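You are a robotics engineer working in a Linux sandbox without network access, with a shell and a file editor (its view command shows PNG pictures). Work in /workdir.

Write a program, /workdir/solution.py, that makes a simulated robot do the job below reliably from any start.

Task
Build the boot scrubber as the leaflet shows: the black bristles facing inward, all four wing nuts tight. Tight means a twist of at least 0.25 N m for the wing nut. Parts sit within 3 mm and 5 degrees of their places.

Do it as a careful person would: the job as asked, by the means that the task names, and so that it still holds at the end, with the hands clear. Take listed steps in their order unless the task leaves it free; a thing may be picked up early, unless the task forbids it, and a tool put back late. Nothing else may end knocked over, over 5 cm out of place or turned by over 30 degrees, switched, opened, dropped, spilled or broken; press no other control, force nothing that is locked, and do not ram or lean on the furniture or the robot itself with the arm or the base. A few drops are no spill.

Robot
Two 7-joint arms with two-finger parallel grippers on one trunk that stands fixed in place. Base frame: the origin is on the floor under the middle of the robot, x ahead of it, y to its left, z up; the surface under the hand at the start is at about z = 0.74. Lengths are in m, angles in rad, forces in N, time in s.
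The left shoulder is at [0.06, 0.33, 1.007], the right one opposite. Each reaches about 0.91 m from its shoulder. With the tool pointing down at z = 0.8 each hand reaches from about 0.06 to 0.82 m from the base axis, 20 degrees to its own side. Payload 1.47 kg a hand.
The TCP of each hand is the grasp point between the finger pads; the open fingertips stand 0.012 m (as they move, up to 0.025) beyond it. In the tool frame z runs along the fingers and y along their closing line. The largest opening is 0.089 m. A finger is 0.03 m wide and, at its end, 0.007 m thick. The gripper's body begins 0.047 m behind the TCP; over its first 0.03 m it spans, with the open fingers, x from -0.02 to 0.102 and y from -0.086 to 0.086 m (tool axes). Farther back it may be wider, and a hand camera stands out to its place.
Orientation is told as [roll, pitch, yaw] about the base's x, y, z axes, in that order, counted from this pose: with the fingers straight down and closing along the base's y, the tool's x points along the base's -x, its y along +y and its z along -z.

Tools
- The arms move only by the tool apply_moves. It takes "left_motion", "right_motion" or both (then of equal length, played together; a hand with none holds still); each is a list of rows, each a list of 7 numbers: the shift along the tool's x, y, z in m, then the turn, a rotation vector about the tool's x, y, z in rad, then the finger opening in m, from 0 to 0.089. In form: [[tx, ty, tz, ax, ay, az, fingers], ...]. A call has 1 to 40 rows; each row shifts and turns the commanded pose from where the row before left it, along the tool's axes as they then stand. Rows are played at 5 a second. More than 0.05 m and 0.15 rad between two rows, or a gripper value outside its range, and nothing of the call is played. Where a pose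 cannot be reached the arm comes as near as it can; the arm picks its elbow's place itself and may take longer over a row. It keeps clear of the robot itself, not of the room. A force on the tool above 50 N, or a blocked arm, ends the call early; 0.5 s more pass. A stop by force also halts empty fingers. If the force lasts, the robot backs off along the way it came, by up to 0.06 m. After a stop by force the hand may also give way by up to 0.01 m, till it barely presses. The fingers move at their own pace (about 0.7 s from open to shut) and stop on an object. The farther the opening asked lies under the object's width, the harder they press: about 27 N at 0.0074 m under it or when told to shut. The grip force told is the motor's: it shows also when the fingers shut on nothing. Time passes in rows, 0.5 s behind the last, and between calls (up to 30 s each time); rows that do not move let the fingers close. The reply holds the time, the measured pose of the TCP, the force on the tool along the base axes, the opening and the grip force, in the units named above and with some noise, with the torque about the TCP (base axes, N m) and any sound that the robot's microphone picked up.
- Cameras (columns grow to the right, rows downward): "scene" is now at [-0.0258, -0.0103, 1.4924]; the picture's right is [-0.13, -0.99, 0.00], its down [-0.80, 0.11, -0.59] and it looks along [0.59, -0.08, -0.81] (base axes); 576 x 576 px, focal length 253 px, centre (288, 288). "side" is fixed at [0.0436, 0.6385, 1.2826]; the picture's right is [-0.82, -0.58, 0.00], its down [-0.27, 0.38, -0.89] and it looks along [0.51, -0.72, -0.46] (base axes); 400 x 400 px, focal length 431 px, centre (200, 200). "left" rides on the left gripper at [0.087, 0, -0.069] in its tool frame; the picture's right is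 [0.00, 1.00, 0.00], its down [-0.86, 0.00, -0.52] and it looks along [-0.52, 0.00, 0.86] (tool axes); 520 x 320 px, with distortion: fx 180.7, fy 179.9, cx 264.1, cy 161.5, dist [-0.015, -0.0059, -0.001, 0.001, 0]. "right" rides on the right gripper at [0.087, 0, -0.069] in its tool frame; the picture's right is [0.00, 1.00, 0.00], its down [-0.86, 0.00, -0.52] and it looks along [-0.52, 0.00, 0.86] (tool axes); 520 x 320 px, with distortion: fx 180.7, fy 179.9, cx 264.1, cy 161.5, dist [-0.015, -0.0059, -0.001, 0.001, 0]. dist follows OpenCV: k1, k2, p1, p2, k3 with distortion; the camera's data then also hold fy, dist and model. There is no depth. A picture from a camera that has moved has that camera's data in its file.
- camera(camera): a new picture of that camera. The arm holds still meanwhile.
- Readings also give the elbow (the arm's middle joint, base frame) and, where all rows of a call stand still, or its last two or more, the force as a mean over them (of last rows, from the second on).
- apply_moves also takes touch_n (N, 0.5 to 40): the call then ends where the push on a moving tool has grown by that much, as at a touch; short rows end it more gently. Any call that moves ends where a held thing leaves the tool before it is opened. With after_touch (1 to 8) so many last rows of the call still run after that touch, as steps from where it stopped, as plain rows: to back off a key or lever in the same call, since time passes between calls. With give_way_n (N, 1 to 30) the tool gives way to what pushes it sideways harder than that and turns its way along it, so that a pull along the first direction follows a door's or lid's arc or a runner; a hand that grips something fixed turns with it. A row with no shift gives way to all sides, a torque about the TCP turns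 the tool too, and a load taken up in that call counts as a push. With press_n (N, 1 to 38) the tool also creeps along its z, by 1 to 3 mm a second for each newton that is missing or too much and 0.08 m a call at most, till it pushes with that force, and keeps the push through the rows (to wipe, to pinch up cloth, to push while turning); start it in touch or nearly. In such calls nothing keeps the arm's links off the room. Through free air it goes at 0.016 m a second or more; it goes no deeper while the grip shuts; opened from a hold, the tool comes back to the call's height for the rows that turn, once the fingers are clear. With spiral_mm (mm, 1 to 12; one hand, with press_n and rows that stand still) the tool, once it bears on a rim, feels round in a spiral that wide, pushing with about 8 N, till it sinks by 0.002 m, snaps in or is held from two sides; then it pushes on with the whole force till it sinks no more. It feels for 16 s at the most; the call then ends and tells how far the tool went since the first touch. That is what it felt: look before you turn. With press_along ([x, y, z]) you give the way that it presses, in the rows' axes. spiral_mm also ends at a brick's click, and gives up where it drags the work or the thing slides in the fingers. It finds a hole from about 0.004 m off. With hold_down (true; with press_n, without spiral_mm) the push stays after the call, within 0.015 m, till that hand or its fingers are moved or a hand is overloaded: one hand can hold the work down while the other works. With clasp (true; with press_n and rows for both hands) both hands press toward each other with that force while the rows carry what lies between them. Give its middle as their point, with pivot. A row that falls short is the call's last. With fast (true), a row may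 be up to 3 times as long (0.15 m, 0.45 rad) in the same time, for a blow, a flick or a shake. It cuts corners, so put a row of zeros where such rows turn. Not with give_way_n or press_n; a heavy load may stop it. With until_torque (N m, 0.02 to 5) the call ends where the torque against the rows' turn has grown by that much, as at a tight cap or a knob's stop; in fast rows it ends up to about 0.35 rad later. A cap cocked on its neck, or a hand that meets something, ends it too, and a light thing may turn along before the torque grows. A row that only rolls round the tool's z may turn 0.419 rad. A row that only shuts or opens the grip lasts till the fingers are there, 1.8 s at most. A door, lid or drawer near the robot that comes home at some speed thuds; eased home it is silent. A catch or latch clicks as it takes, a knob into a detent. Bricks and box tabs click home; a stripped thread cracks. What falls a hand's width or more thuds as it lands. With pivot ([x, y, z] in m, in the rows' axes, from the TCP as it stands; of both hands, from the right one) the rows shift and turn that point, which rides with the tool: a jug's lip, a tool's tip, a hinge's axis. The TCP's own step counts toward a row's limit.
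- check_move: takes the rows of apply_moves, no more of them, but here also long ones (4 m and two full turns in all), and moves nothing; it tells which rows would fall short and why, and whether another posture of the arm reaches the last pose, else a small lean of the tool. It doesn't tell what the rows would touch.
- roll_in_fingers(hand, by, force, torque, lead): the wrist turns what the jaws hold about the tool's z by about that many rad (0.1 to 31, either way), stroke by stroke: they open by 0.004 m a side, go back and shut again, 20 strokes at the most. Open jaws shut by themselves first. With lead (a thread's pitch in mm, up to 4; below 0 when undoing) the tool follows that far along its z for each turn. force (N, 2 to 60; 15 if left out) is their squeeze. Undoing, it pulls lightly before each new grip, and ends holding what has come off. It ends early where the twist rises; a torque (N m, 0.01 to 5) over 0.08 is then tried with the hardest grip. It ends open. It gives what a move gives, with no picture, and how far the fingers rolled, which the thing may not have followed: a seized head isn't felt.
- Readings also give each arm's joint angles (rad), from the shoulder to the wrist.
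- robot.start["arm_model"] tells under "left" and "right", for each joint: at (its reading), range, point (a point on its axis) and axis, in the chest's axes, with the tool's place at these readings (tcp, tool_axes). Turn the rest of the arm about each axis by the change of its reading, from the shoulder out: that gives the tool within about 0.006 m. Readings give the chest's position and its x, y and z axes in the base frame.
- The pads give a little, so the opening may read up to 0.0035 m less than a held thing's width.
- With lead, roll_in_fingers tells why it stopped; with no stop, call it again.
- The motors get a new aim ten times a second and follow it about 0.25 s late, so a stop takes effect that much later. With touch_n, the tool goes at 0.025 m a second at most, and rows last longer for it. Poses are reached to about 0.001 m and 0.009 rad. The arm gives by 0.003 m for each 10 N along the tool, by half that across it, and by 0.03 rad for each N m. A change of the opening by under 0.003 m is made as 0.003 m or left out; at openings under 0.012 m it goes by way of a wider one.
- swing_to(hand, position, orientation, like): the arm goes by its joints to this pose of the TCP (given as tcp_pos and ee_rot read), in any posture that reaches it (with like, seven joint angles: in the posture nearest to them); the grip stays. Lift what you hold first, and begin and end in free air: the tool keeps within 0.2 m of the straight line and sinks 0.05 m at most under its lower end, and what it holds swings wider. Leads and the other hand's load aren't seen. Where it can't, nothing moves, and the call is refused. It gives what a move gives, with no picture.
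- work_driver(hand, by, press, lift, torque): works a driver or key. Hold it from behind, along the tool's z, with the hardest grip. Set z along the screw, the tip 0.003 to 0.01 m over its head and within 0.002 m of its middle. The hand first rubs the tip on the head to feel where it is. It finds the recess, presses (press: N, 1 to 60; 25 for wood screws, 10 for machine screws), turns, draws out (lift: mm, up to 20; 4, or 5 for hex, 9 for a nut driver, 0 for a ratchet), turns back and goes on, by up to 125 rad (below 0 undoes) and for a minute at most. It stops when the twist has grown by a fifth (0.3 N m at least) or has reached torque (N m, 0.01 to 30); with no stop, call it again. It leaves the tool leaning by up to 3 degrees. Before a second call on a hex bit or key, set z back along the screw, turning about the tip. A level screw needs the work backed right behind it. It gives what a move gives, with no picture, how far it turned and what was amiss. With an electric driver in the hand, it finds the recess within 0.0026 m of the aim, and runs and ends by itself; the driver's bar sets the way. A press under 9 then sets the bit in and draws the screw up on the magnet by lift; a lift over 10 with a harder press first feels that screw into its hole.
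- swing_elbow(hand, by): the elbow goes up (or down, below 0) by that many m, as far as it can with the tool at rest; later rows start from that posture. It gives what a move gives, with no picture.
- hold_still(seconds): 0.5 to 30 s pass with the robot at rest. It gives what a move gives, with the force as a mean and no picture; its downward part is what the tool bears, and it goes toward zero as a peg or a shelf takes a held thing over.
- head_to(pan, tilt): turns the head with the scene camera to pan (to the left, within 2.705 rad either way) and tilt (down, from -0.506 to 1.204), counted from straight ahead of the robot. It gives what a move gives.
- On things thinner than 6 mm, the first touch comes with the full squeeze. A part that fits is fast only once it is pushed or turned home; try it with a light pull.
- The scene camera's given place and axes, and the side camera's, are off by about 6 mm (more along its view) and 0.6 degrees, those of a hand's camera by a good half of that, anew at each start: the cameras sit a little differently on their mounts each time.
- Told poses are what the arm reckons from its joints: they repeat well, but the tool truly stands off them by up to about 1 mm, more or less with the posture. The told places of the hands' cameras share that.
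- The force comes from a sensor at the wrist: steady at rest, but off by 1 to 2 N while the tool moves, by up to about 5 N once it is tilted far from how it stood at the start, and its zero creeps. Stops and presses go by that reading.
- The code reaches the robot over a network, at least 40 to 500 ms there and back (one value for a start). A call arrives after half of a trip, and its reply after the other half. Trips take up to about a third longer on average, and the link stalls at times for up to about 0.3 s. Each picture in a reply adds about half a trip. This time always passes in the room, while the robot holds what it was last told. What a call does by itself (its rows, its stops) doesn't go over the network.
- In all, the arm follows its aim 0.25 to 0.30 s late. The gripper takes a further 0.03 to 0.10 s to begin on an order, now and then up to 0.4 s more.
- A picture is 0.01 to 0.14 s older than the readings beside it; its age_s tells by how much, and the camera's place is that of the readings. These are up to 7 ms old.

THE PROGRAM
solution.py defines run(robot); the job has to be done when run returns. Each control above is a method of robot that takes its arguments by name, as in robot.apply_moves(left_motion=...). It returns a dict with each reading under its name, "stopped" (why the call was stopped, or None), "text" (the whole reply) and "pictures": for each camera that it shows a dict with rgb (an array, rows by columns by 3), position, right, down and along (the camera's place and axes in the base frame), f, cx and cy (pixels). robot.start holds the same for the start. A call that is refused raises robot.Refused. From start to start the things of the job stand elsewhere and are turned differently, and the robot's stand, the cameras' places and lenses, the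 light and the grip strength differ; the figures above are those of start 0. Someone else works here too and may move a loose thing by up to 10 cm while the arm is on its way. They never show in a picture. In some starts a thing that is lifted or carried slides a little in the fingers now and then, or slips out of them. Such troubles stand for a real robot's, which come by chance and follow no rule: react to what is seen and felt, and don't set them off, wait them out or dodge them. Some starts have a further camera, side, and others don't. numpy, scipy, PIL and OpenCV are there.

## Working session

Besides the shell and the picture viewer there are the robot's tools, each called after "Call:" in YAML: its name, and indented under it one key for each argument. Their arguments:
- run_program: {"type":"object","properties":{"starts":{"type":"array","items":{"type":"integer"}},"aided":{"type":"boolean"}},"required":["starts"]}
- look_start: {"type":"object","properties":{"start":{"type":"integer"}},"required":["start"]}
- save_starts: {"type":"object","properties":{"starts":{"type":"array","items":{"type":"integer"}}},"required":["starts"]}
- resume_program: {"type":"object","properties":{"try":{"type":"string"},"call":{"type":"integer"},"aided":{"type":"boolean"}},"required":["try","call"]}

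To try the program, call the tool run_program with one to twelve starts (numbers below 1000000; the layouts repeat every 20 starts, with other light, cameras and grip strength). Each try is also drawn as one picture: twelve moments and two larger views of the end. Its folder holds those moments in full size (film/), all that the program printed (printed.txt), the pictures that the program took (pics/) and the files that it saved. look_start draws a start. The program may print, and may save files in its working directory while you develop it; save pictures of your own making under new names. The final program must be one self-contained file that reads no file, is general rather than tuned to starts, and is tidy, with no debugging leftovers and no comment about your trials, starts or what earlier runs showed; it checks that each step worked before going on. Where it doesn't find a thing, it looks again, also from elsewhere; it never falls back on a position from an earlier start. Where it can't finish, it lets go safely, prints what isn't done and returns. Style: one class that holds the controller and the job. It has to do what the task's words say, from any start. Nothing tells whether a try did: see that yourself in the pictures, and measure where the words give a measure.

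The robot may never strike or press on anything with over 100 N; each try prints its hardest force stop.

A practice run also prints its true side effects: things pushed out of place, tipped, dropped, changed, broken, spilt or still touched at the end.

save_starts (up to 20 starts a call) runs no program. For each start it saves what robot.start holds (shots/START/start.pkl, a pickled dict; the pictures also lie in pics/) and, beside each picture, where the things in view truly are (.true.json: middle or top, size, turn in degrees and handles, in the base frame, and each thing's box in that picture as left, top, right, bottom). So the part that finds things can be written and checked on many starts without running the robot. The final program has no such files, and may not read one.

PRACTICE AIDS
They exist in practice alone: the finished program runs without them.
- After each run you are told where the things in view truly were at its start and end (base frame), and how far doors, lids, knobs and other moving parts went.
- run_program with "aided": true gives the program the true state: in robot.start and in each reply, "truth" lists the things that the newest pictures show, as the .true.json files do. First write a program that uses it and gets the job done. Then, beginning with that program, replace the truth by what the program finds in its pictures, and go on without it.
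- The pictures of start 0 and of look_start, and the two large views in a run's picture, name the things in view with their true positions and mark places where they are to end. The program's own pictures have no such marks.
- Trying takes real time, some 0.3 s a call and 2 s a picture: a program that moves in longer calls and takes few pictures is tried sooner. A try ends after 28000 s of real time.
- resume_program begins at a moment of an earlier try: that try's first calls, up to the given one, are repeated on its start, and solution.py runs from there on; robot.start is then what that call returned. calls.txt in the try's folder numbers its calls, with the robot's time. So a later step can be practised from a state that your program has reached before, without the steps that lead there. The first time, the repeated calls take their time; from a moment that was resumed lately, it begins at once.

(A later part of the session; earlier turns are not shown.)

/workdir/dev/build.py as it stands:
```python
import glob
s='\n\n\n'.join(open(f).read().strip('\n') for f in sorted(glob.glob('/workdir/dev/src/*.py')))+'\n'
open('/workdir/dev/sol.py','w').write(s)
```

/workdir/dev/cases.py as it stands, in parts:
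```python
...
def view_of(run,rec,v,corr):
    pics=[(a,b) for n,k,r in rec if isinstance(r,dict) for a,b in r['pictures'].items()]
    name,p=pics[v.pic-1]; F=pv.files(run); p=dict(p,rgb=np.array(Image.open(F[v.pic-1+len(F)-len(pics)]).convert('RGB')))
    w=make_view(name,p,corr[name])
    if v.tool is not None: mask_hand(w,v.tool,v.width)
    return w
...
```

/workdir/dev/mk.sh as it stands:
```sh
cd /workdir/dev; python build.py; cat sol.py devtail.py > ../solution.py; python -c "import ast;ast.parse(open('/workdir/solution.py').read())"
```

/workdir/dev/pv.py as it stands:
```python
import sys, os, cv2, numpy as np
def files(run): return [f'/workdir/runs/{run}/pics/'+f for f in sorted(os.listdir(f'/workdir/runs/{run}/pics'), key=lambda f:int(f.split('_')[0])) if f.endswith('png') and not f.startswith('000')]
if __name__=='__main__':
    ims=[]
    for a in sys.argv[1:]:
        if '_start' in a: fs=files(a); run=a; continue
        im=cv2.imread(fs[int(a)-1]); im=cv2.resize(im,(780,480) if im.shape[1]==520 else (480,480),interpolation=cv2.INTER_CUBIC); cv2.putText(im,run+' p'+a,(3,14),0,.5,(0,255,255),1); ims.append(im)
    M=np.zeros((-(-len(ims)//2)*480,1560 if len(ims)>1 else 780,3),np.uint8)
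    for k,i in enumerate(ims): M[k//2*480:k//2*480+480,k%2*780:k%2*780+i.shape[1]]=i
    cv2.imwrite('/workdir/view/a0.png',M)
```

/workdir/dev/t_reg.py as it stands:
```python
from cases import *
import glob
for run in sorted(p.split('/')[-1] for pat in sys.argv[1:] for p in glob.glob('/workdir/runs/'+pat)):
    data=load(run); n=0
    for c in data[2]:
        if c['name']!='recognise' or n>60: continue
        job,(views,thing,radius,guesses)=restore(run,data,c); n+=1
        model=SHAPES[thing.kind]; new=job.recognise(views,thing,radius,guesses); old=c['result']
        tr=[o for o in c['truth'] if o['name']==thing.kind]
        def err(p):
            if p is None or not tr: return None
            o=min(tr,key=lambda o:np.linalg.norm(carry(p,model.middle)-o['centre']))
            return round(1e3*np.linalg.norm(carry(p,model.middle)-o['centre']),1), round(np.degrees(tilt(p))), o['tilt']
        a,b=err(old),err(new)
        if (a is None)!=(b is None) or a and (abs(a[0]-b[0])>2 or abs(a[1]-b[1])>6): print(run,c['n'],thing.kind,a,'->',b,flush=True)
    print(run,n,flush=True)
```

```bash
cd /workdir/dev; sed -i 's/w=make_view(name,p,corr\[name\])/w=make_view(p,corr[name]); w.name=name/' cases.py; sh mk.sh; python unused.py; python t_reg.py '024_start12[15]' 2>&1 | tail -8
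```

```text
unused method __init__
unused top run
unused fields []
long []
024_start121 23
024_start125 122 mud bar (np.float64(4.0), 9, 0) -> (np.float64(1.8), 0, 0)
024_start125 205 mud bar (np.float64(11.0), 88, 90) -> (np.float64(1.9), 88, 90)
024_start125 28
```

Call:
run_program:
  starts: [140,141,142,143,144,145,146,147,148,149,150,151]
  aided: false

```text
start 140: the program ran to its end; ended at 1297 s after 654 calls; force stops 0; side effects: none; picture: runs/026_start140/film.png
truly, at the start (base frame, m): scrubber frame middle [0.481, -0.053, 0.794], turned -1.0 degrees; sole brush middle [0.565, 0.186, 0.761], turned -85.0 degrees; side brush middle [0.574, 0.292, 0.76], turned -78.0 degrees; sole brush middle [0.552, -0.247, 0.761], turned 98.0 degrees; side brush middle [0.693, -0.387, 0.76], turned -120.0 degrees; mud bar middle [0.392, 0.215, 0.766], turned -101.0 degrees; wing nut middle [0.663, -0.006, 0.751], turned -67.0 degrees; wing nut middle [0.347, -0.342, 0.751], turned 59.0 degrees; wing nut middle [0.343, -0.232, 0.751], turned -80.0 degrees; wing nut middle [0.408, -0.5, 0.751], turned 67.0 degrees; slotted rest middle [0.392, 0.215, 0.748], turned -101.0 degrees; peg board middle [0.399, -0.305, 0.748], turned -90.0 degrees; scrubber leaflet middle [0.837, 0.056, 0.873], turned -79.0 degrees
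truly, at the end (base frame, m): scrubber frame middle [0.481, -0.053, 0.794], turned -1.0 degrees; sole brush middle [0.45, -0.041, 0.773], turned 179.0 degrees; side brush middle [0.39, -0.04, 0.812], turned -1.0 degrees; sole brush middle [0.512, -0.041, 0.773], turned 179.0 degrees; side brush middle [0.572, -0.042, 0.812], turned 179.0 degrees; mud bar middle [0.478, -0.151, 0.774], turned 179.0 degrees; wing nut middle [0.587, 0.022, 0.843], turned -88.0 degrees; wing nut middle [0.377, 0.026, 0.843], turned 92.0 degrees; wing nut middle [0.375, -0.104, 0.843], turned -80.0 degrees; wing nut middle [0.585, -0.108, 0.843], turned 92.0 degrees; peg board middle [0.399, -0.305, 0.748], turned -90.0 degrees; slotted rest middle [0.392, 0.215, 0.748], turned -101.0 degrees
The boot scrubber is built.

start 141: the program ran to its end; ended at 1194 s after 619 calls; force stops 0; side effects: none; picture: runs/026_start141/film.png
truly, at the start (base frame, m): scrubber frame middle [0.516, -0.056, 0.794], turned -12.0 degrees; sole brush middle [0.617, 0.173, 0.761], turned 117.0 degrees; side brush middle [0.467, 0.322, 0.76], turned 108.0 degrees; sole brush middle [0.591, -0.245, 0.761], turned -91.0 degrees; side brush middle [0.522, -0.353, 0.76], turned -91.0 degrees; mud bar middle [0.322, 0.186, 0.766], turned -89.0 degrees; wing nut middle [0.31, -0.023, 0.751], turned 127.0 degrees; wing nut middle [0.318, -0.157, 0.751], turned -102.0 degrees; wing nut middle [0.382, -0.519, 0.751], turned 151.0 degrees; wing nut middle [0.521, -0.439, 0.751], turned 178.0 degrees; peg board middle [0.349, -0.355, 0.748], turned -90.0 degrees; slotted rest middle [0.322, 0.186, 0.748], turned -89.0 degrees; scrubber leaflet middle [0.818, -0.152, 0.873], turned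 -87.0 degrees
truly, at the end (base frame, m): scrubber frame middle [0.516, -0.056, 0.794], turned -12.0 degrees; sole brush middle [0.488, -0.037, 0.773], turned 168.0 degrees; side brush middle [0.608, -0.062, 0.812], turned 168.0 degrees; sole brush middle [0.549, -0.05, 0.773], turned -12.0 degrees; side brush middle [0.43, -0.025, 0.812], turned -12.0 degrees; mud bar middle [0.496, -0.152, 0.774], turned 168.0 degrees; wing nut middle [0.429, 0.041, 0.843], turned 116.0 degrees; wing nut middle [0.402, -0.086, 0.843], turned -124.0 degrees; wing nut middle [0.634, -0.002, 0.843], turned 178.0 degrees; wing nut middle [0.608, -0.129, 0.843], turned 179.0 degrees; peg board middle [0.349, -0.355, 0.748], turned -90.0 degrees; slotted rest middle [0.322, 0.186, 0.748], turned -90.0 degrees
The boot scrubber is built.

start 142: the program ran to its end; ended at 1183 s after 613 calls; force stops 0; side effects: none; picture: runs/026_start142/film.png
truly, at the start (base frame, m): scrubber frame middle [0.483, 0.077, 0.794], turned -98.0 degrees; sole brush middle [0.481, 0.286, 0.761], turned -89.0 degrees; side brush middle [0.554, 0.439, 0.76], turned 49.0 degrees; sole brush middle [0.581, -0.16, 0.761], turned 80.0 degrees; side brush middle [0.443, -0.392, 0.76], turned 2.0 degrees; mud bar middle [0.38, 0.402, 0.766], turned -97.0 degrees; wing nut middle [0.517, -0.245, 0.751], turned -62.0 degrees; wing nut middle [0.315, 0.19, 0.751], turned -80.0 degrees; wing nut middle [0.305, -0.262, 0.751], turned -96.0 degrees; wing nut middle [0.388, -0.13, 0.759], turned -176.0 degrees; peg board middle [0.365, -0.214, 0.748], turned -92.0 degrees
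truly, at the end (base frame, m): scrubber frame middle [0.483, 0.077, 0.794], turned -98.0 degrees; sole brush middle [0.5, 0.106, 0.773], turned -98.0 degrees; side brush middle [0.509, 0.166, 0.812], turned -98.0 degrees; sole brush middle [0.491, 0.045, 0.773], turned 82.0 degrees; side brush middle [0.482, -0.015, 0.812], turned 82.0 degrees; mud bar middle [0.386, 0.092, 0.774], turned -99.0 degrees; wing nut middle [0.544, -0.038, 0.843], turned -63.0 degrees; wing nut middle [0.446, 0.188, 0.843], turned -94.0 degrees; wing nut middle [0.415, -0.019, 0.843], turned -95.0 degrees; wing nut middle [0.575, 0.169, 0.843], turned -154.0 degrees; slotted rest middle [0.38, 0.402, 0.748], turned -98.0 degrees; peg board middle [0.367, -0.214, 0.748], turned -93.0 degrees
The boot scrubber is built.

start 143: the program ran to its end; ended at 1381 s after 599 calls; force stops 0; side effects: none; picture: runs/026_start143/film.png
truly, at the start (base frame, m): scrubber frame middle [0.45, 0.029, 0.794], turned -81.0 degrees; sole brush middle [0.432, 0.269, 0.761], turned -93.0 degrees; side brush middle [0.563, 0.384, 0.76], turned 70.0 degrees; sole brush middle [0.449, -0.191, 0.761], turned -87.0 degrees; side brush middle [0.531, -0.319, 0.76], turned -131.0 degrees; mud bar middle [0.282, 0.321, 0.766], turned -99.0 degrees; wing nut middle [0.27, -0.007, 0.751], turned -146.0 degrees; wing nut middle [0.299, -0.225, 0.759], turned 0.0 degrees; wing nut middle [0.255, -0.168, 0.751], turned 83.0 degrees; wing nut middle [0.373, -0.349, 0.751], turned 66.0 degrees; peg board middle [0.299, -0.255, 0.748], turned -90.0 degrees; slotted rest middle [0.282, 0.321, 0.748], turned -99.0 degrees
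truly, at the end (base frame, m): scrubber frame middle [0.45, 0.029, 0.794], turned -81.0 degrees; sole brush middle [0.458, 0.061, 0.773], turned -81.0 degrees; side brush middle [0.448, 0.121, 0.812], turned -81.0 degrees; sole brush middle [0.467, 0.0, 0.773], turned -81.0 degrees; side brush middle [0.477, -0.059, 0.812], turned 99.0 degrees; mud bar middle [0.353, 0.013, 0.774], turned -81.0 degrees; wing nut middle [0.414, -0.083, 0.843], turned 167.0 degrees; wing nut middle [0.51, 0.145, 0.843], turned -12.0 degrees; wing nut middle [0.382, 0.125, 0.843], turned 78.0 degrees; wing nut middle [0.542, -0.063, 0.843], turned 75.0 degrees; slotted rest middle [0.281, 0.321, 0.748], turned -98.0 degrees; peg board middle [0.299, -0.255, 0.748], turned -90.0 degrees
The boot scrubber is built.

start 144: the program ran to its end; ended at 1332 s after 652 calls; force stops 0; side effects: none; picture: runs/026_start144/film.png
truly, at the start (base frame, m): scrubber frame middle [0.442, 0.019, 0.794], turned -89.0 degrees; sole brush middle [0.458, 0.239, 0.761], turned -88.0 degrees; side brush middle [0.445, 0.377, 0.76], turned 126.0 degrees; sole brush middle [0.481, -0.171, 0.761], turned -92.0 degrees; side brush middle [0.429, -0.358, 0.76], turned -168.0 degrees; mud bar middle [0.287, 0.277, 0.766], turned -87.0 degrees; wing nut middle [0.324, -0.296, 0.759], turned 173.0 degrees; wing nut middle [0.291, 0.018, 0.751], turned -78.0 degrees; wing nut middle [0.253, -0.203, 0.751], turned -78.0 degrees; wing nut middle [0.353, -0.393, 0.748], turned 77.0 degrees; scrubber leaflet middle [0.758, 0.004, 0.873], turned -89.0 degrees; peg board middle [0.303, -0.276, 0.748], turned -92.0 degrees; slotted rest middle [0.287, 0.277, 0.748], turned -87.0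 degrees
truly, at the end (base frame, m): scrubber frame middle [0.442, 0.019, 0.794], turned -89.0 degrees; sole brush middle [0.455, 0.051, 0.773], turned -89.0 degrees; side brush middle [0.453, 0.11, 0.812], turned -89.0 degrees; sole brush middle [0.455, -0.012, 0.773], turned -89.0 degrees; side brush middle [0.456, -0.072, 0.812], turned 91.0 degrees; mud bar middle [0.344, 0.018, 0.774], turned -89.0 degrees; wing nut middle [0.521, -0.085, 0.843], turned 157.0 degrees; wing nut middle [0.388, 0.123, 0.843], turned -82.0 degrees; wing nut middle [0.518, 0.125, 0.843], turned -53.0 degrees; wing nut middle [0.391, -0.087, 0.843], turned 8.0 degrees; slotted rest middle [0.287, 0.277, 0.748], turned -87.0 degrees; peg board middle [0.307, -0.277, 0.748], turned -91.0 degrees
The boot scrubber is built.

start 145: the program ran to its end; ended at 1198 s after 637 calls; force stops 0; side effects: none; picture: runs/026_start145/film.png
truly, at the start (base frame, m): scrubber frame middle [0.434, 0.049, 0.794], turned -90.0 degrees; sole brush middle [0.376, 0.295, 0.761], turned 4.0 degrees; side brush middle [0.527, 0.371, 0.76], turned -54.0 degrees; sole brush middle [0.485, -0.134, 0.761], turned -88.0 degrees; side brush middle [0.45, -0.261, 0.76], turned 84.0 degrees; mud bar middle [0.285, 0.328, 0.766], turned -99.0 degrees; wing nut middle [0.409, -0.436, 0.751], turned -64.0 degrees; wing nut middle [0.446, -0.341, 0.751], turned -139.0 degrees; wing nut middle [0.264, -0.102, 0.751], turned -74.0 degrees; wing nut middle [0.377, -0.363, 0.751], turned 0.0 degrees; peg board middle [0.299, -0.255, 0.748], turned -90.0 degrees
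truly, at the end (base frame, m): scrubber frame middle [0.434, 0.049, 0.794], turned -90.0 degrees; sole brush middle [0.447, 0.08, 0.773], turned -90.0 degrees; side brush middle [0.447, 0.14, 0.812], turned -90.0 degrees; sole brush middle [0.446, 0.018, 0.773], turned -90.0 degrees; side brush middle [0.447, -0.042, 0.812], turned 90.0 degrees; mud bar middle [0.336, 0.049, 0.774], turned -90.0 degrees; wing nut middle [0.512, 0.154, 0.843], turned -21.0 degrees; wing nut middle [0.511, -0.056, 0.843], turned -141.0 degrees; wing nut middle [0.381, -0.056, 0.843], turned -114.0 degrees; wing nut middle [0.382, 0.154, 0.843], turned 36.0 degrees; slotted rest middle [0.285, 0.328, 0.748], turned -99.0 degrees; peg board middle [0.299, -0.255, 0.748], turned -90.0 degrees
The boot scrubber is built.

start 146: the program ran to its end; ended at 1388 s after 661 calls; force stops 0; side effects: none; picture: runs/026_start146/film.png
truly, at the start (base frame, m): scrubber frame middle [0.561, 0.03, 0.794], turned -90.0 degrees; sole brush middle [0.614, 0.236, 0.761], turned -107.0 degrees; side brush middle [0.647, 0.352, 0.76], turned 78.0 degrees; sole brush middle [0.599, -0.196, 0.761], turned 93.0 degrees; side brush middle [0.688, -0.343, 0.76], turned -22.0 degrees; mud bar middle [0.447, 0.312, 0.766], turned -94.0 degrees; wing nut middle [0.393, -0.093, 0.751], turned 125.0 degrees; wing nut middle [0.419, -0.366, 0.754], turned 24.0 degrees; wing nut middle [0.543, -0.266, 0.751], turned 45.0 degrees; wing nut middle [0.573, -0.469, 0.751], turned -5.0 degrees; peg board middle [0.437, -0.264, 0.748], turned -80.0 degrees; slotted rest middle [0.447, 0.312, 0.748], turned -94.0 degrees
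truly, at the end (base frame, m): scrubber frame middle [0.561, 0.03, 0.794], turned -90.0 degrees; sole brush middle [0.575, 0.061, 0.773], turned -90.0 degrees; side brush middle [0.574, 0.121, 0.812], turned -90.0 degrees; sole brush middle [0.575, -0.001, 0.773], turned 90.0 degrees; side brush middle [0.574, -0.061, 0.812], turned 90.0 degrees; mud bar middle [0.464, 0.03, 0.774], turned -90.0 degrees; wing nut middle [0.509, 0.135, 0.843], turned 126.0 degrees; wing nut middle [0.639, 0.135, 0.843], turned -84.0 degrees; wing nut middle [0.509, -0.075, 0.843], turned 36.0 degrees; wing nut middle [0.639, -0.075, 0.843], turned 5.0 degrees; slotted rest middle [0.447, 0.312, 0.748], turned -94.0 degrees; peg board middle [0.437, -0.264, 0.748], turned -80.0 degrees
The boot scrubber is built.

start 147: the program ran to its end; ended at 1234 s after 646 calls; force stops 0; side effects: none; picture: runs/026_start147/film.png
truly, at the start (base frame, m): scrubber frame middle [0.59, 0.027, 0.794], turned 92.0 degrees; sole brush middle [0.629, 0.257, 0.761], turned -78.0 degrees; side brush middle [0.663, 0.387, 0.76], turned -114.0 degrees; sole brush middle [0.593, -0.184, 0.761], turned 105.0 degrees; side brush middle [0.775, -0.318, 0.76], turned -69.0 degrees; mud bar middle [0.43, 0.248, 0.766], turned -85.0 degrees; wing nut middle [0.578, -0.422, 0.751], turned -97.0 degrees; wing nut middle [0.395, -0.203, 0.751], turned 160.0 degrees; wing nut middle [0.532, -0.3, 0.751], turned -160.0 degrees; wing nut middle [0.44, -0.147, 0.759], turned 8.0 degrees; peg board middle [0.449, -0.255, 0.748], turned -90.0 degrees; slotted rest middle [0.43, 0.248, 0.748], turned -85.0 degrees
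truly, at the end (base frame, m): scrubber frame middle [0.59, 0.026, 0.794], turned 92.0 degrees; sole brush middle [0.577, 0.057, 0.773], turned -88.0 degrees; side brush middle [0.575, 0.116, 0.812], turned -88.0 degrees; sole brush middle [0.579, -0.006, 0.773], turned 92.0 degrees; side brush middle [0.581, -0.065, 0.812], turned 92.0 degrees; mud bar middle [0.688, 0.029, 0.774], turned -88.0 degrees; wing nut middle [0.647, -0.076, 0.843], turned -85.0 degrees; wing nut middle [0.509, 0.128, 0.843], turned 156.0 degrees; wing nut middle [0.517, -0.082, 0.843], turned -171.0 degrees; wing nut middle [0.638, 0.133, 0.843], turned 3.0 degrees; slotted rest middle [0.43, 0.248, 0.748], turned -85.0 degrees; peg board middle [0.449, -0.255, 0.748], turned -90.0 degrees
The boot scrubber is built.

start 148: the program ran to its end; ended at 1190 s after 622 calls; force stops 0; side effects: none; picture: runs/026_start148/film.png
truly, at the start (base frame, m): scrubber frame middle [0.423, 0.004, 0.794], turned 173.0 degrees; sole brush middle [0.453, 0.194, 0.761], turned -85.0 degrees; side brush middle [0.503, 0.362, 0.76], turned 30.0 degrees; sole brush middle [0.476, -0.187, 0.761], turned -94.0 degrees; side brush middle [0.41, -0.392, 0.76], turned -8.0 degrees; mud bar middle [0.296, 0.285, 0.766], turned -80.0 degrees; wing nut middle [0.333, -0.45, 0.751], turned -177.0 degrees; wing nut middle [0.513, -0.264, 0.751], turned 51.0 degrees; wing nut middle [0.256, -0.472, 0.751], turned -85.0 degrees; wing nut middle [0.291, -0.203, 0.759], turned -20.0 degrees; peg board middle [0.294, -0.284, 0.748], turned -76.0 degrees; scrubber leaflet middle [0.699, -0.008, 0.873], turned -92.0 degrees; slotted rest middle [0.296, 0.285, 0.748], turned -80.0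 degrees
truly, at the end (base frame, m): scrubber frame middle [0.423, 0.004, 0.794], turned 173.0 degrees; sole brush middle [0.391, -0.004, 0.773], turned 173.0 degrees; side brush middle [0.331, 0.004, 0.812], turned -7.0 degrees; sole brush middle [0.453, -0.012, 0.773], turned -7.0 degrees; side brush middle [0.512, -0.02, 0.812], turned 172.0 degrees; mud bar middle [0.436, 0.1, 0.774], turned 173.0 degrees; wing nut middle [0.309, -0.059, 0.843], turned -121.0 degrees; wing nut middle [0.518, -0.086, 0.843], turned 56.0 degrees; wing nut middle [0.534, 0.043, 0.843], turned -35.0 degrees; wing nut middle [0.326, 0.07, 0.843], turned -4.0 degrees; slotted rest middle [0.296, 0.285, 0.748], turned -80.0 degrees; peg board middle [0.295, -0.284, 0.748], turned -76.0 degrees
The boot scrubber is built.

start 149: the program ran to its end; ended at 1201 s after 647 calls; force stops 0; side effects: none; picture: runs/026_start149/film.png
truly, at the start (base frame, m): scrubber frame middle [0.488, 0.031, 0.794], turned -96.0 degrees; sole brush middle [0.564, 0.249, 0.761], turned -98.0 degrees; side brush middle [0.434, 0.407, 0.76], turned -7.0 degrees; sole brush middle [0.485, -0.176, 0.761], turned -87.0 degrees; side brush middle [0.508, -0.283, 0.76], turned -77.0 degrees; mud bar middle [0.349, 0.294, 0.766], turned -96.0 degrees; wing nut middle [0.384, -0.365, 0.754], turned -18.0 degrees; wing nut middle [0.318, -0.015, 0.751], turned 93.0 degrees; wing nut middle [0.438, -0.407, 0.751], turned -31.0 degrees; wing nut middle [0.495, -0.387, 0.751], turned -106.0 degrees; peg board middle [0.349, -0.255, 0.748], turned -90.0 degrees; slotted rest middle [0.349, 0.294, 0.748], turned -96.0 degrees
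truly, at the end (base frame, m): scrubber frame middle [0.488, 0.031, 0.794], turned -96.0 degrees; sole brush middle [0.503, 0.061, 0.773], turned -96.0 degrees; side brush middle [0.51, 0.12, 0.812], turned -96.0 degrees; sole brush middle [0.496, -0.002, 0.773], turned -96.0 degrees; side brush middle [0.491, -0.061, 0.812], turned 84.0 degrees; mud bar middle [0.391, 0.042, 0.774], turned -96.0 degrees; wing nut middle [0.576, 0.127, 0.843], turned 32.0 degrees; wing nut middle [0.424, -0.068, 0.843], turned 70.0 degrees; wing nut middle [0.446, 0.141, 0.843], turned 2.0 degrees; wing nut middle [0.554, -0.082, 0.843], turned -92.0 degrees; slotted rest middle [0.349, 0.294, 0.748], turned -95.0 degrees; peg board middle [0.349, -0.255, 0.748], turned -90.0 degrees
The boot scrubber is built.

start 150: the program ran to its end; ended at 1493 s after 738 calls; force stops 0; side effects: none; picture: runs/026_start150/film.png
truly, at the start (base frame, m): scrubber frame middle [0.394, 0.133, 0.794], turned -89.0 degrees; sole brush middle [0.451, 0.328, 0.761], turned -94.0 degrees; side brush middle [0.502, 0.421, 0.76], turned -92.0 degrees; sole brush middle [0.438, -0.057, 0.761], turned -89.0 degrees; side brush middle [0.405, -0.264, 0.76], turned -2.0 degrees; mud bar middle [0.304, 0.443, 0.766], turned -89.0 degrees; wing nut middle [0.253, 0.022, 0.751], turned 86.0 degrees; wing nut middle [0.347, -0.185, 0.749], turned -90.0 degrees; wing nut middle [0.259, -0.184, 0.751], turned -164.0 degrees; wing nut middle [0.52, -0.28, 0.751], turned 94.0 degrees; peg board middle [0.305, -0.2, 0.748], turned -89.0 degrees; scrubber leaflet middle [0.678, 0.027, 0.873], turned -95.0 degrees; slotted rest middle [0.304, 0.443, 0.748], turned -89.0 degrees
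truly, at the end (base frame, m): scrubber frame middle [0.394, 0.133, 0.794], turned -89.0 degrees; sole brush middle [0.406, 0.164, 0.773], turned -89.0 degrees; side brush middle [0.407, 0.225, 0.812], turned -89.0 degrees; sole brush middle [0.407, 0.102, 0.773], turned -89.0 degrees; side brush middle [0.408, 0.042, 0.812], turned 91.0 degrees; mud bar middle [0.297, 0.132, 0.774], turned -90.0 degrees; wing nut middle [0.343, 0.028, 0.843], turned 68.0 degrees; wing nut middle [0.471, 0.239, 0.843], turned -22.0 degrees; wing nut middle [0.341, 0.238, 0.843], turned -139.0 degrees; wing nut middle [0.473, 0.029, 0.843], turned 98.0 degrees; slotted rest middle [0.304, 0.443, 0.748], turned -89.0 degrees; peg board middle [0.305, -0.2, 0.748], turned -89.0 degrees
The boot scrubber is built.

start 151: the program ran to its end; ended at 1301 s after 664 calls; force stops 0; side effects: none; picture: runs/026_start151/film.png
truly, at the start (base frame, m): scrubber frame middle [0.639, 0.086, 0.794], turned 88.0 degrees; sole brush middle [0.612, 0.497, 0.761], turned 83.0 degrees; side brush middle [0.626, 0.294, 0.76], turned -101.0 degrees; sole brush middle [0.67, -0.192, 0.761], turned -76.0 degrees; side brush middle [0.626, -0.323, 0.76], turned 110.0 degrees; mud bar middle [0.467, 0.265, 0.766], turned -72.0 degrees; wing nut middle [0.44, 0.038, 0.751], turned 19.0 degrees; wing nut middle [0.531, -0.122, 0.751], turned 67.0 degrees; wing nut middle [0.401, -0.13, 0.749], turned -95.0 degrees; wing nut middle [0.405, -0.021, 0.751], turned -27.0 degrees; peg board middle [0.447, -0.203, 0.748], turned -92.0 degrees; slotted rest middle [0.467, 0.265, 0.748], turned -72.0 degrees
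truly, at the end (base frame, m): scrubber frame middle [0.639, 0.086, 0.794], turned 88.0 degrees; sole brush middle [0.628, 0.118, 0.773], turned 88.0 degrees; side brush middle [0.63, 0.177, 0.812], turned -92.0 degrees; sole brush middle [0.626, 0.055, 0.773], turned -92.0 degrees; side brush middle [0.624, -0.005, 0.812], turned 88.0 degrees; mud bar middle [0.736, 0.082, 0.774], turned -92.0 degrees; wing nut middle [0.565, 0.193, 0.843], turned 2.0 degrees; wing nut middle [0.695, 0.189, 0.843], turned 61.0 degrees; wing nut middle [0.688, -0.021, 0.843], turned 32.0 degrees; wing nut middle [0.558, -0.016, 0.843], turned -58.0 degrees; slotted rest middle [0.467, 0.265, 0.748], turned -72.0 degrees
The boot scrubber is built.
```

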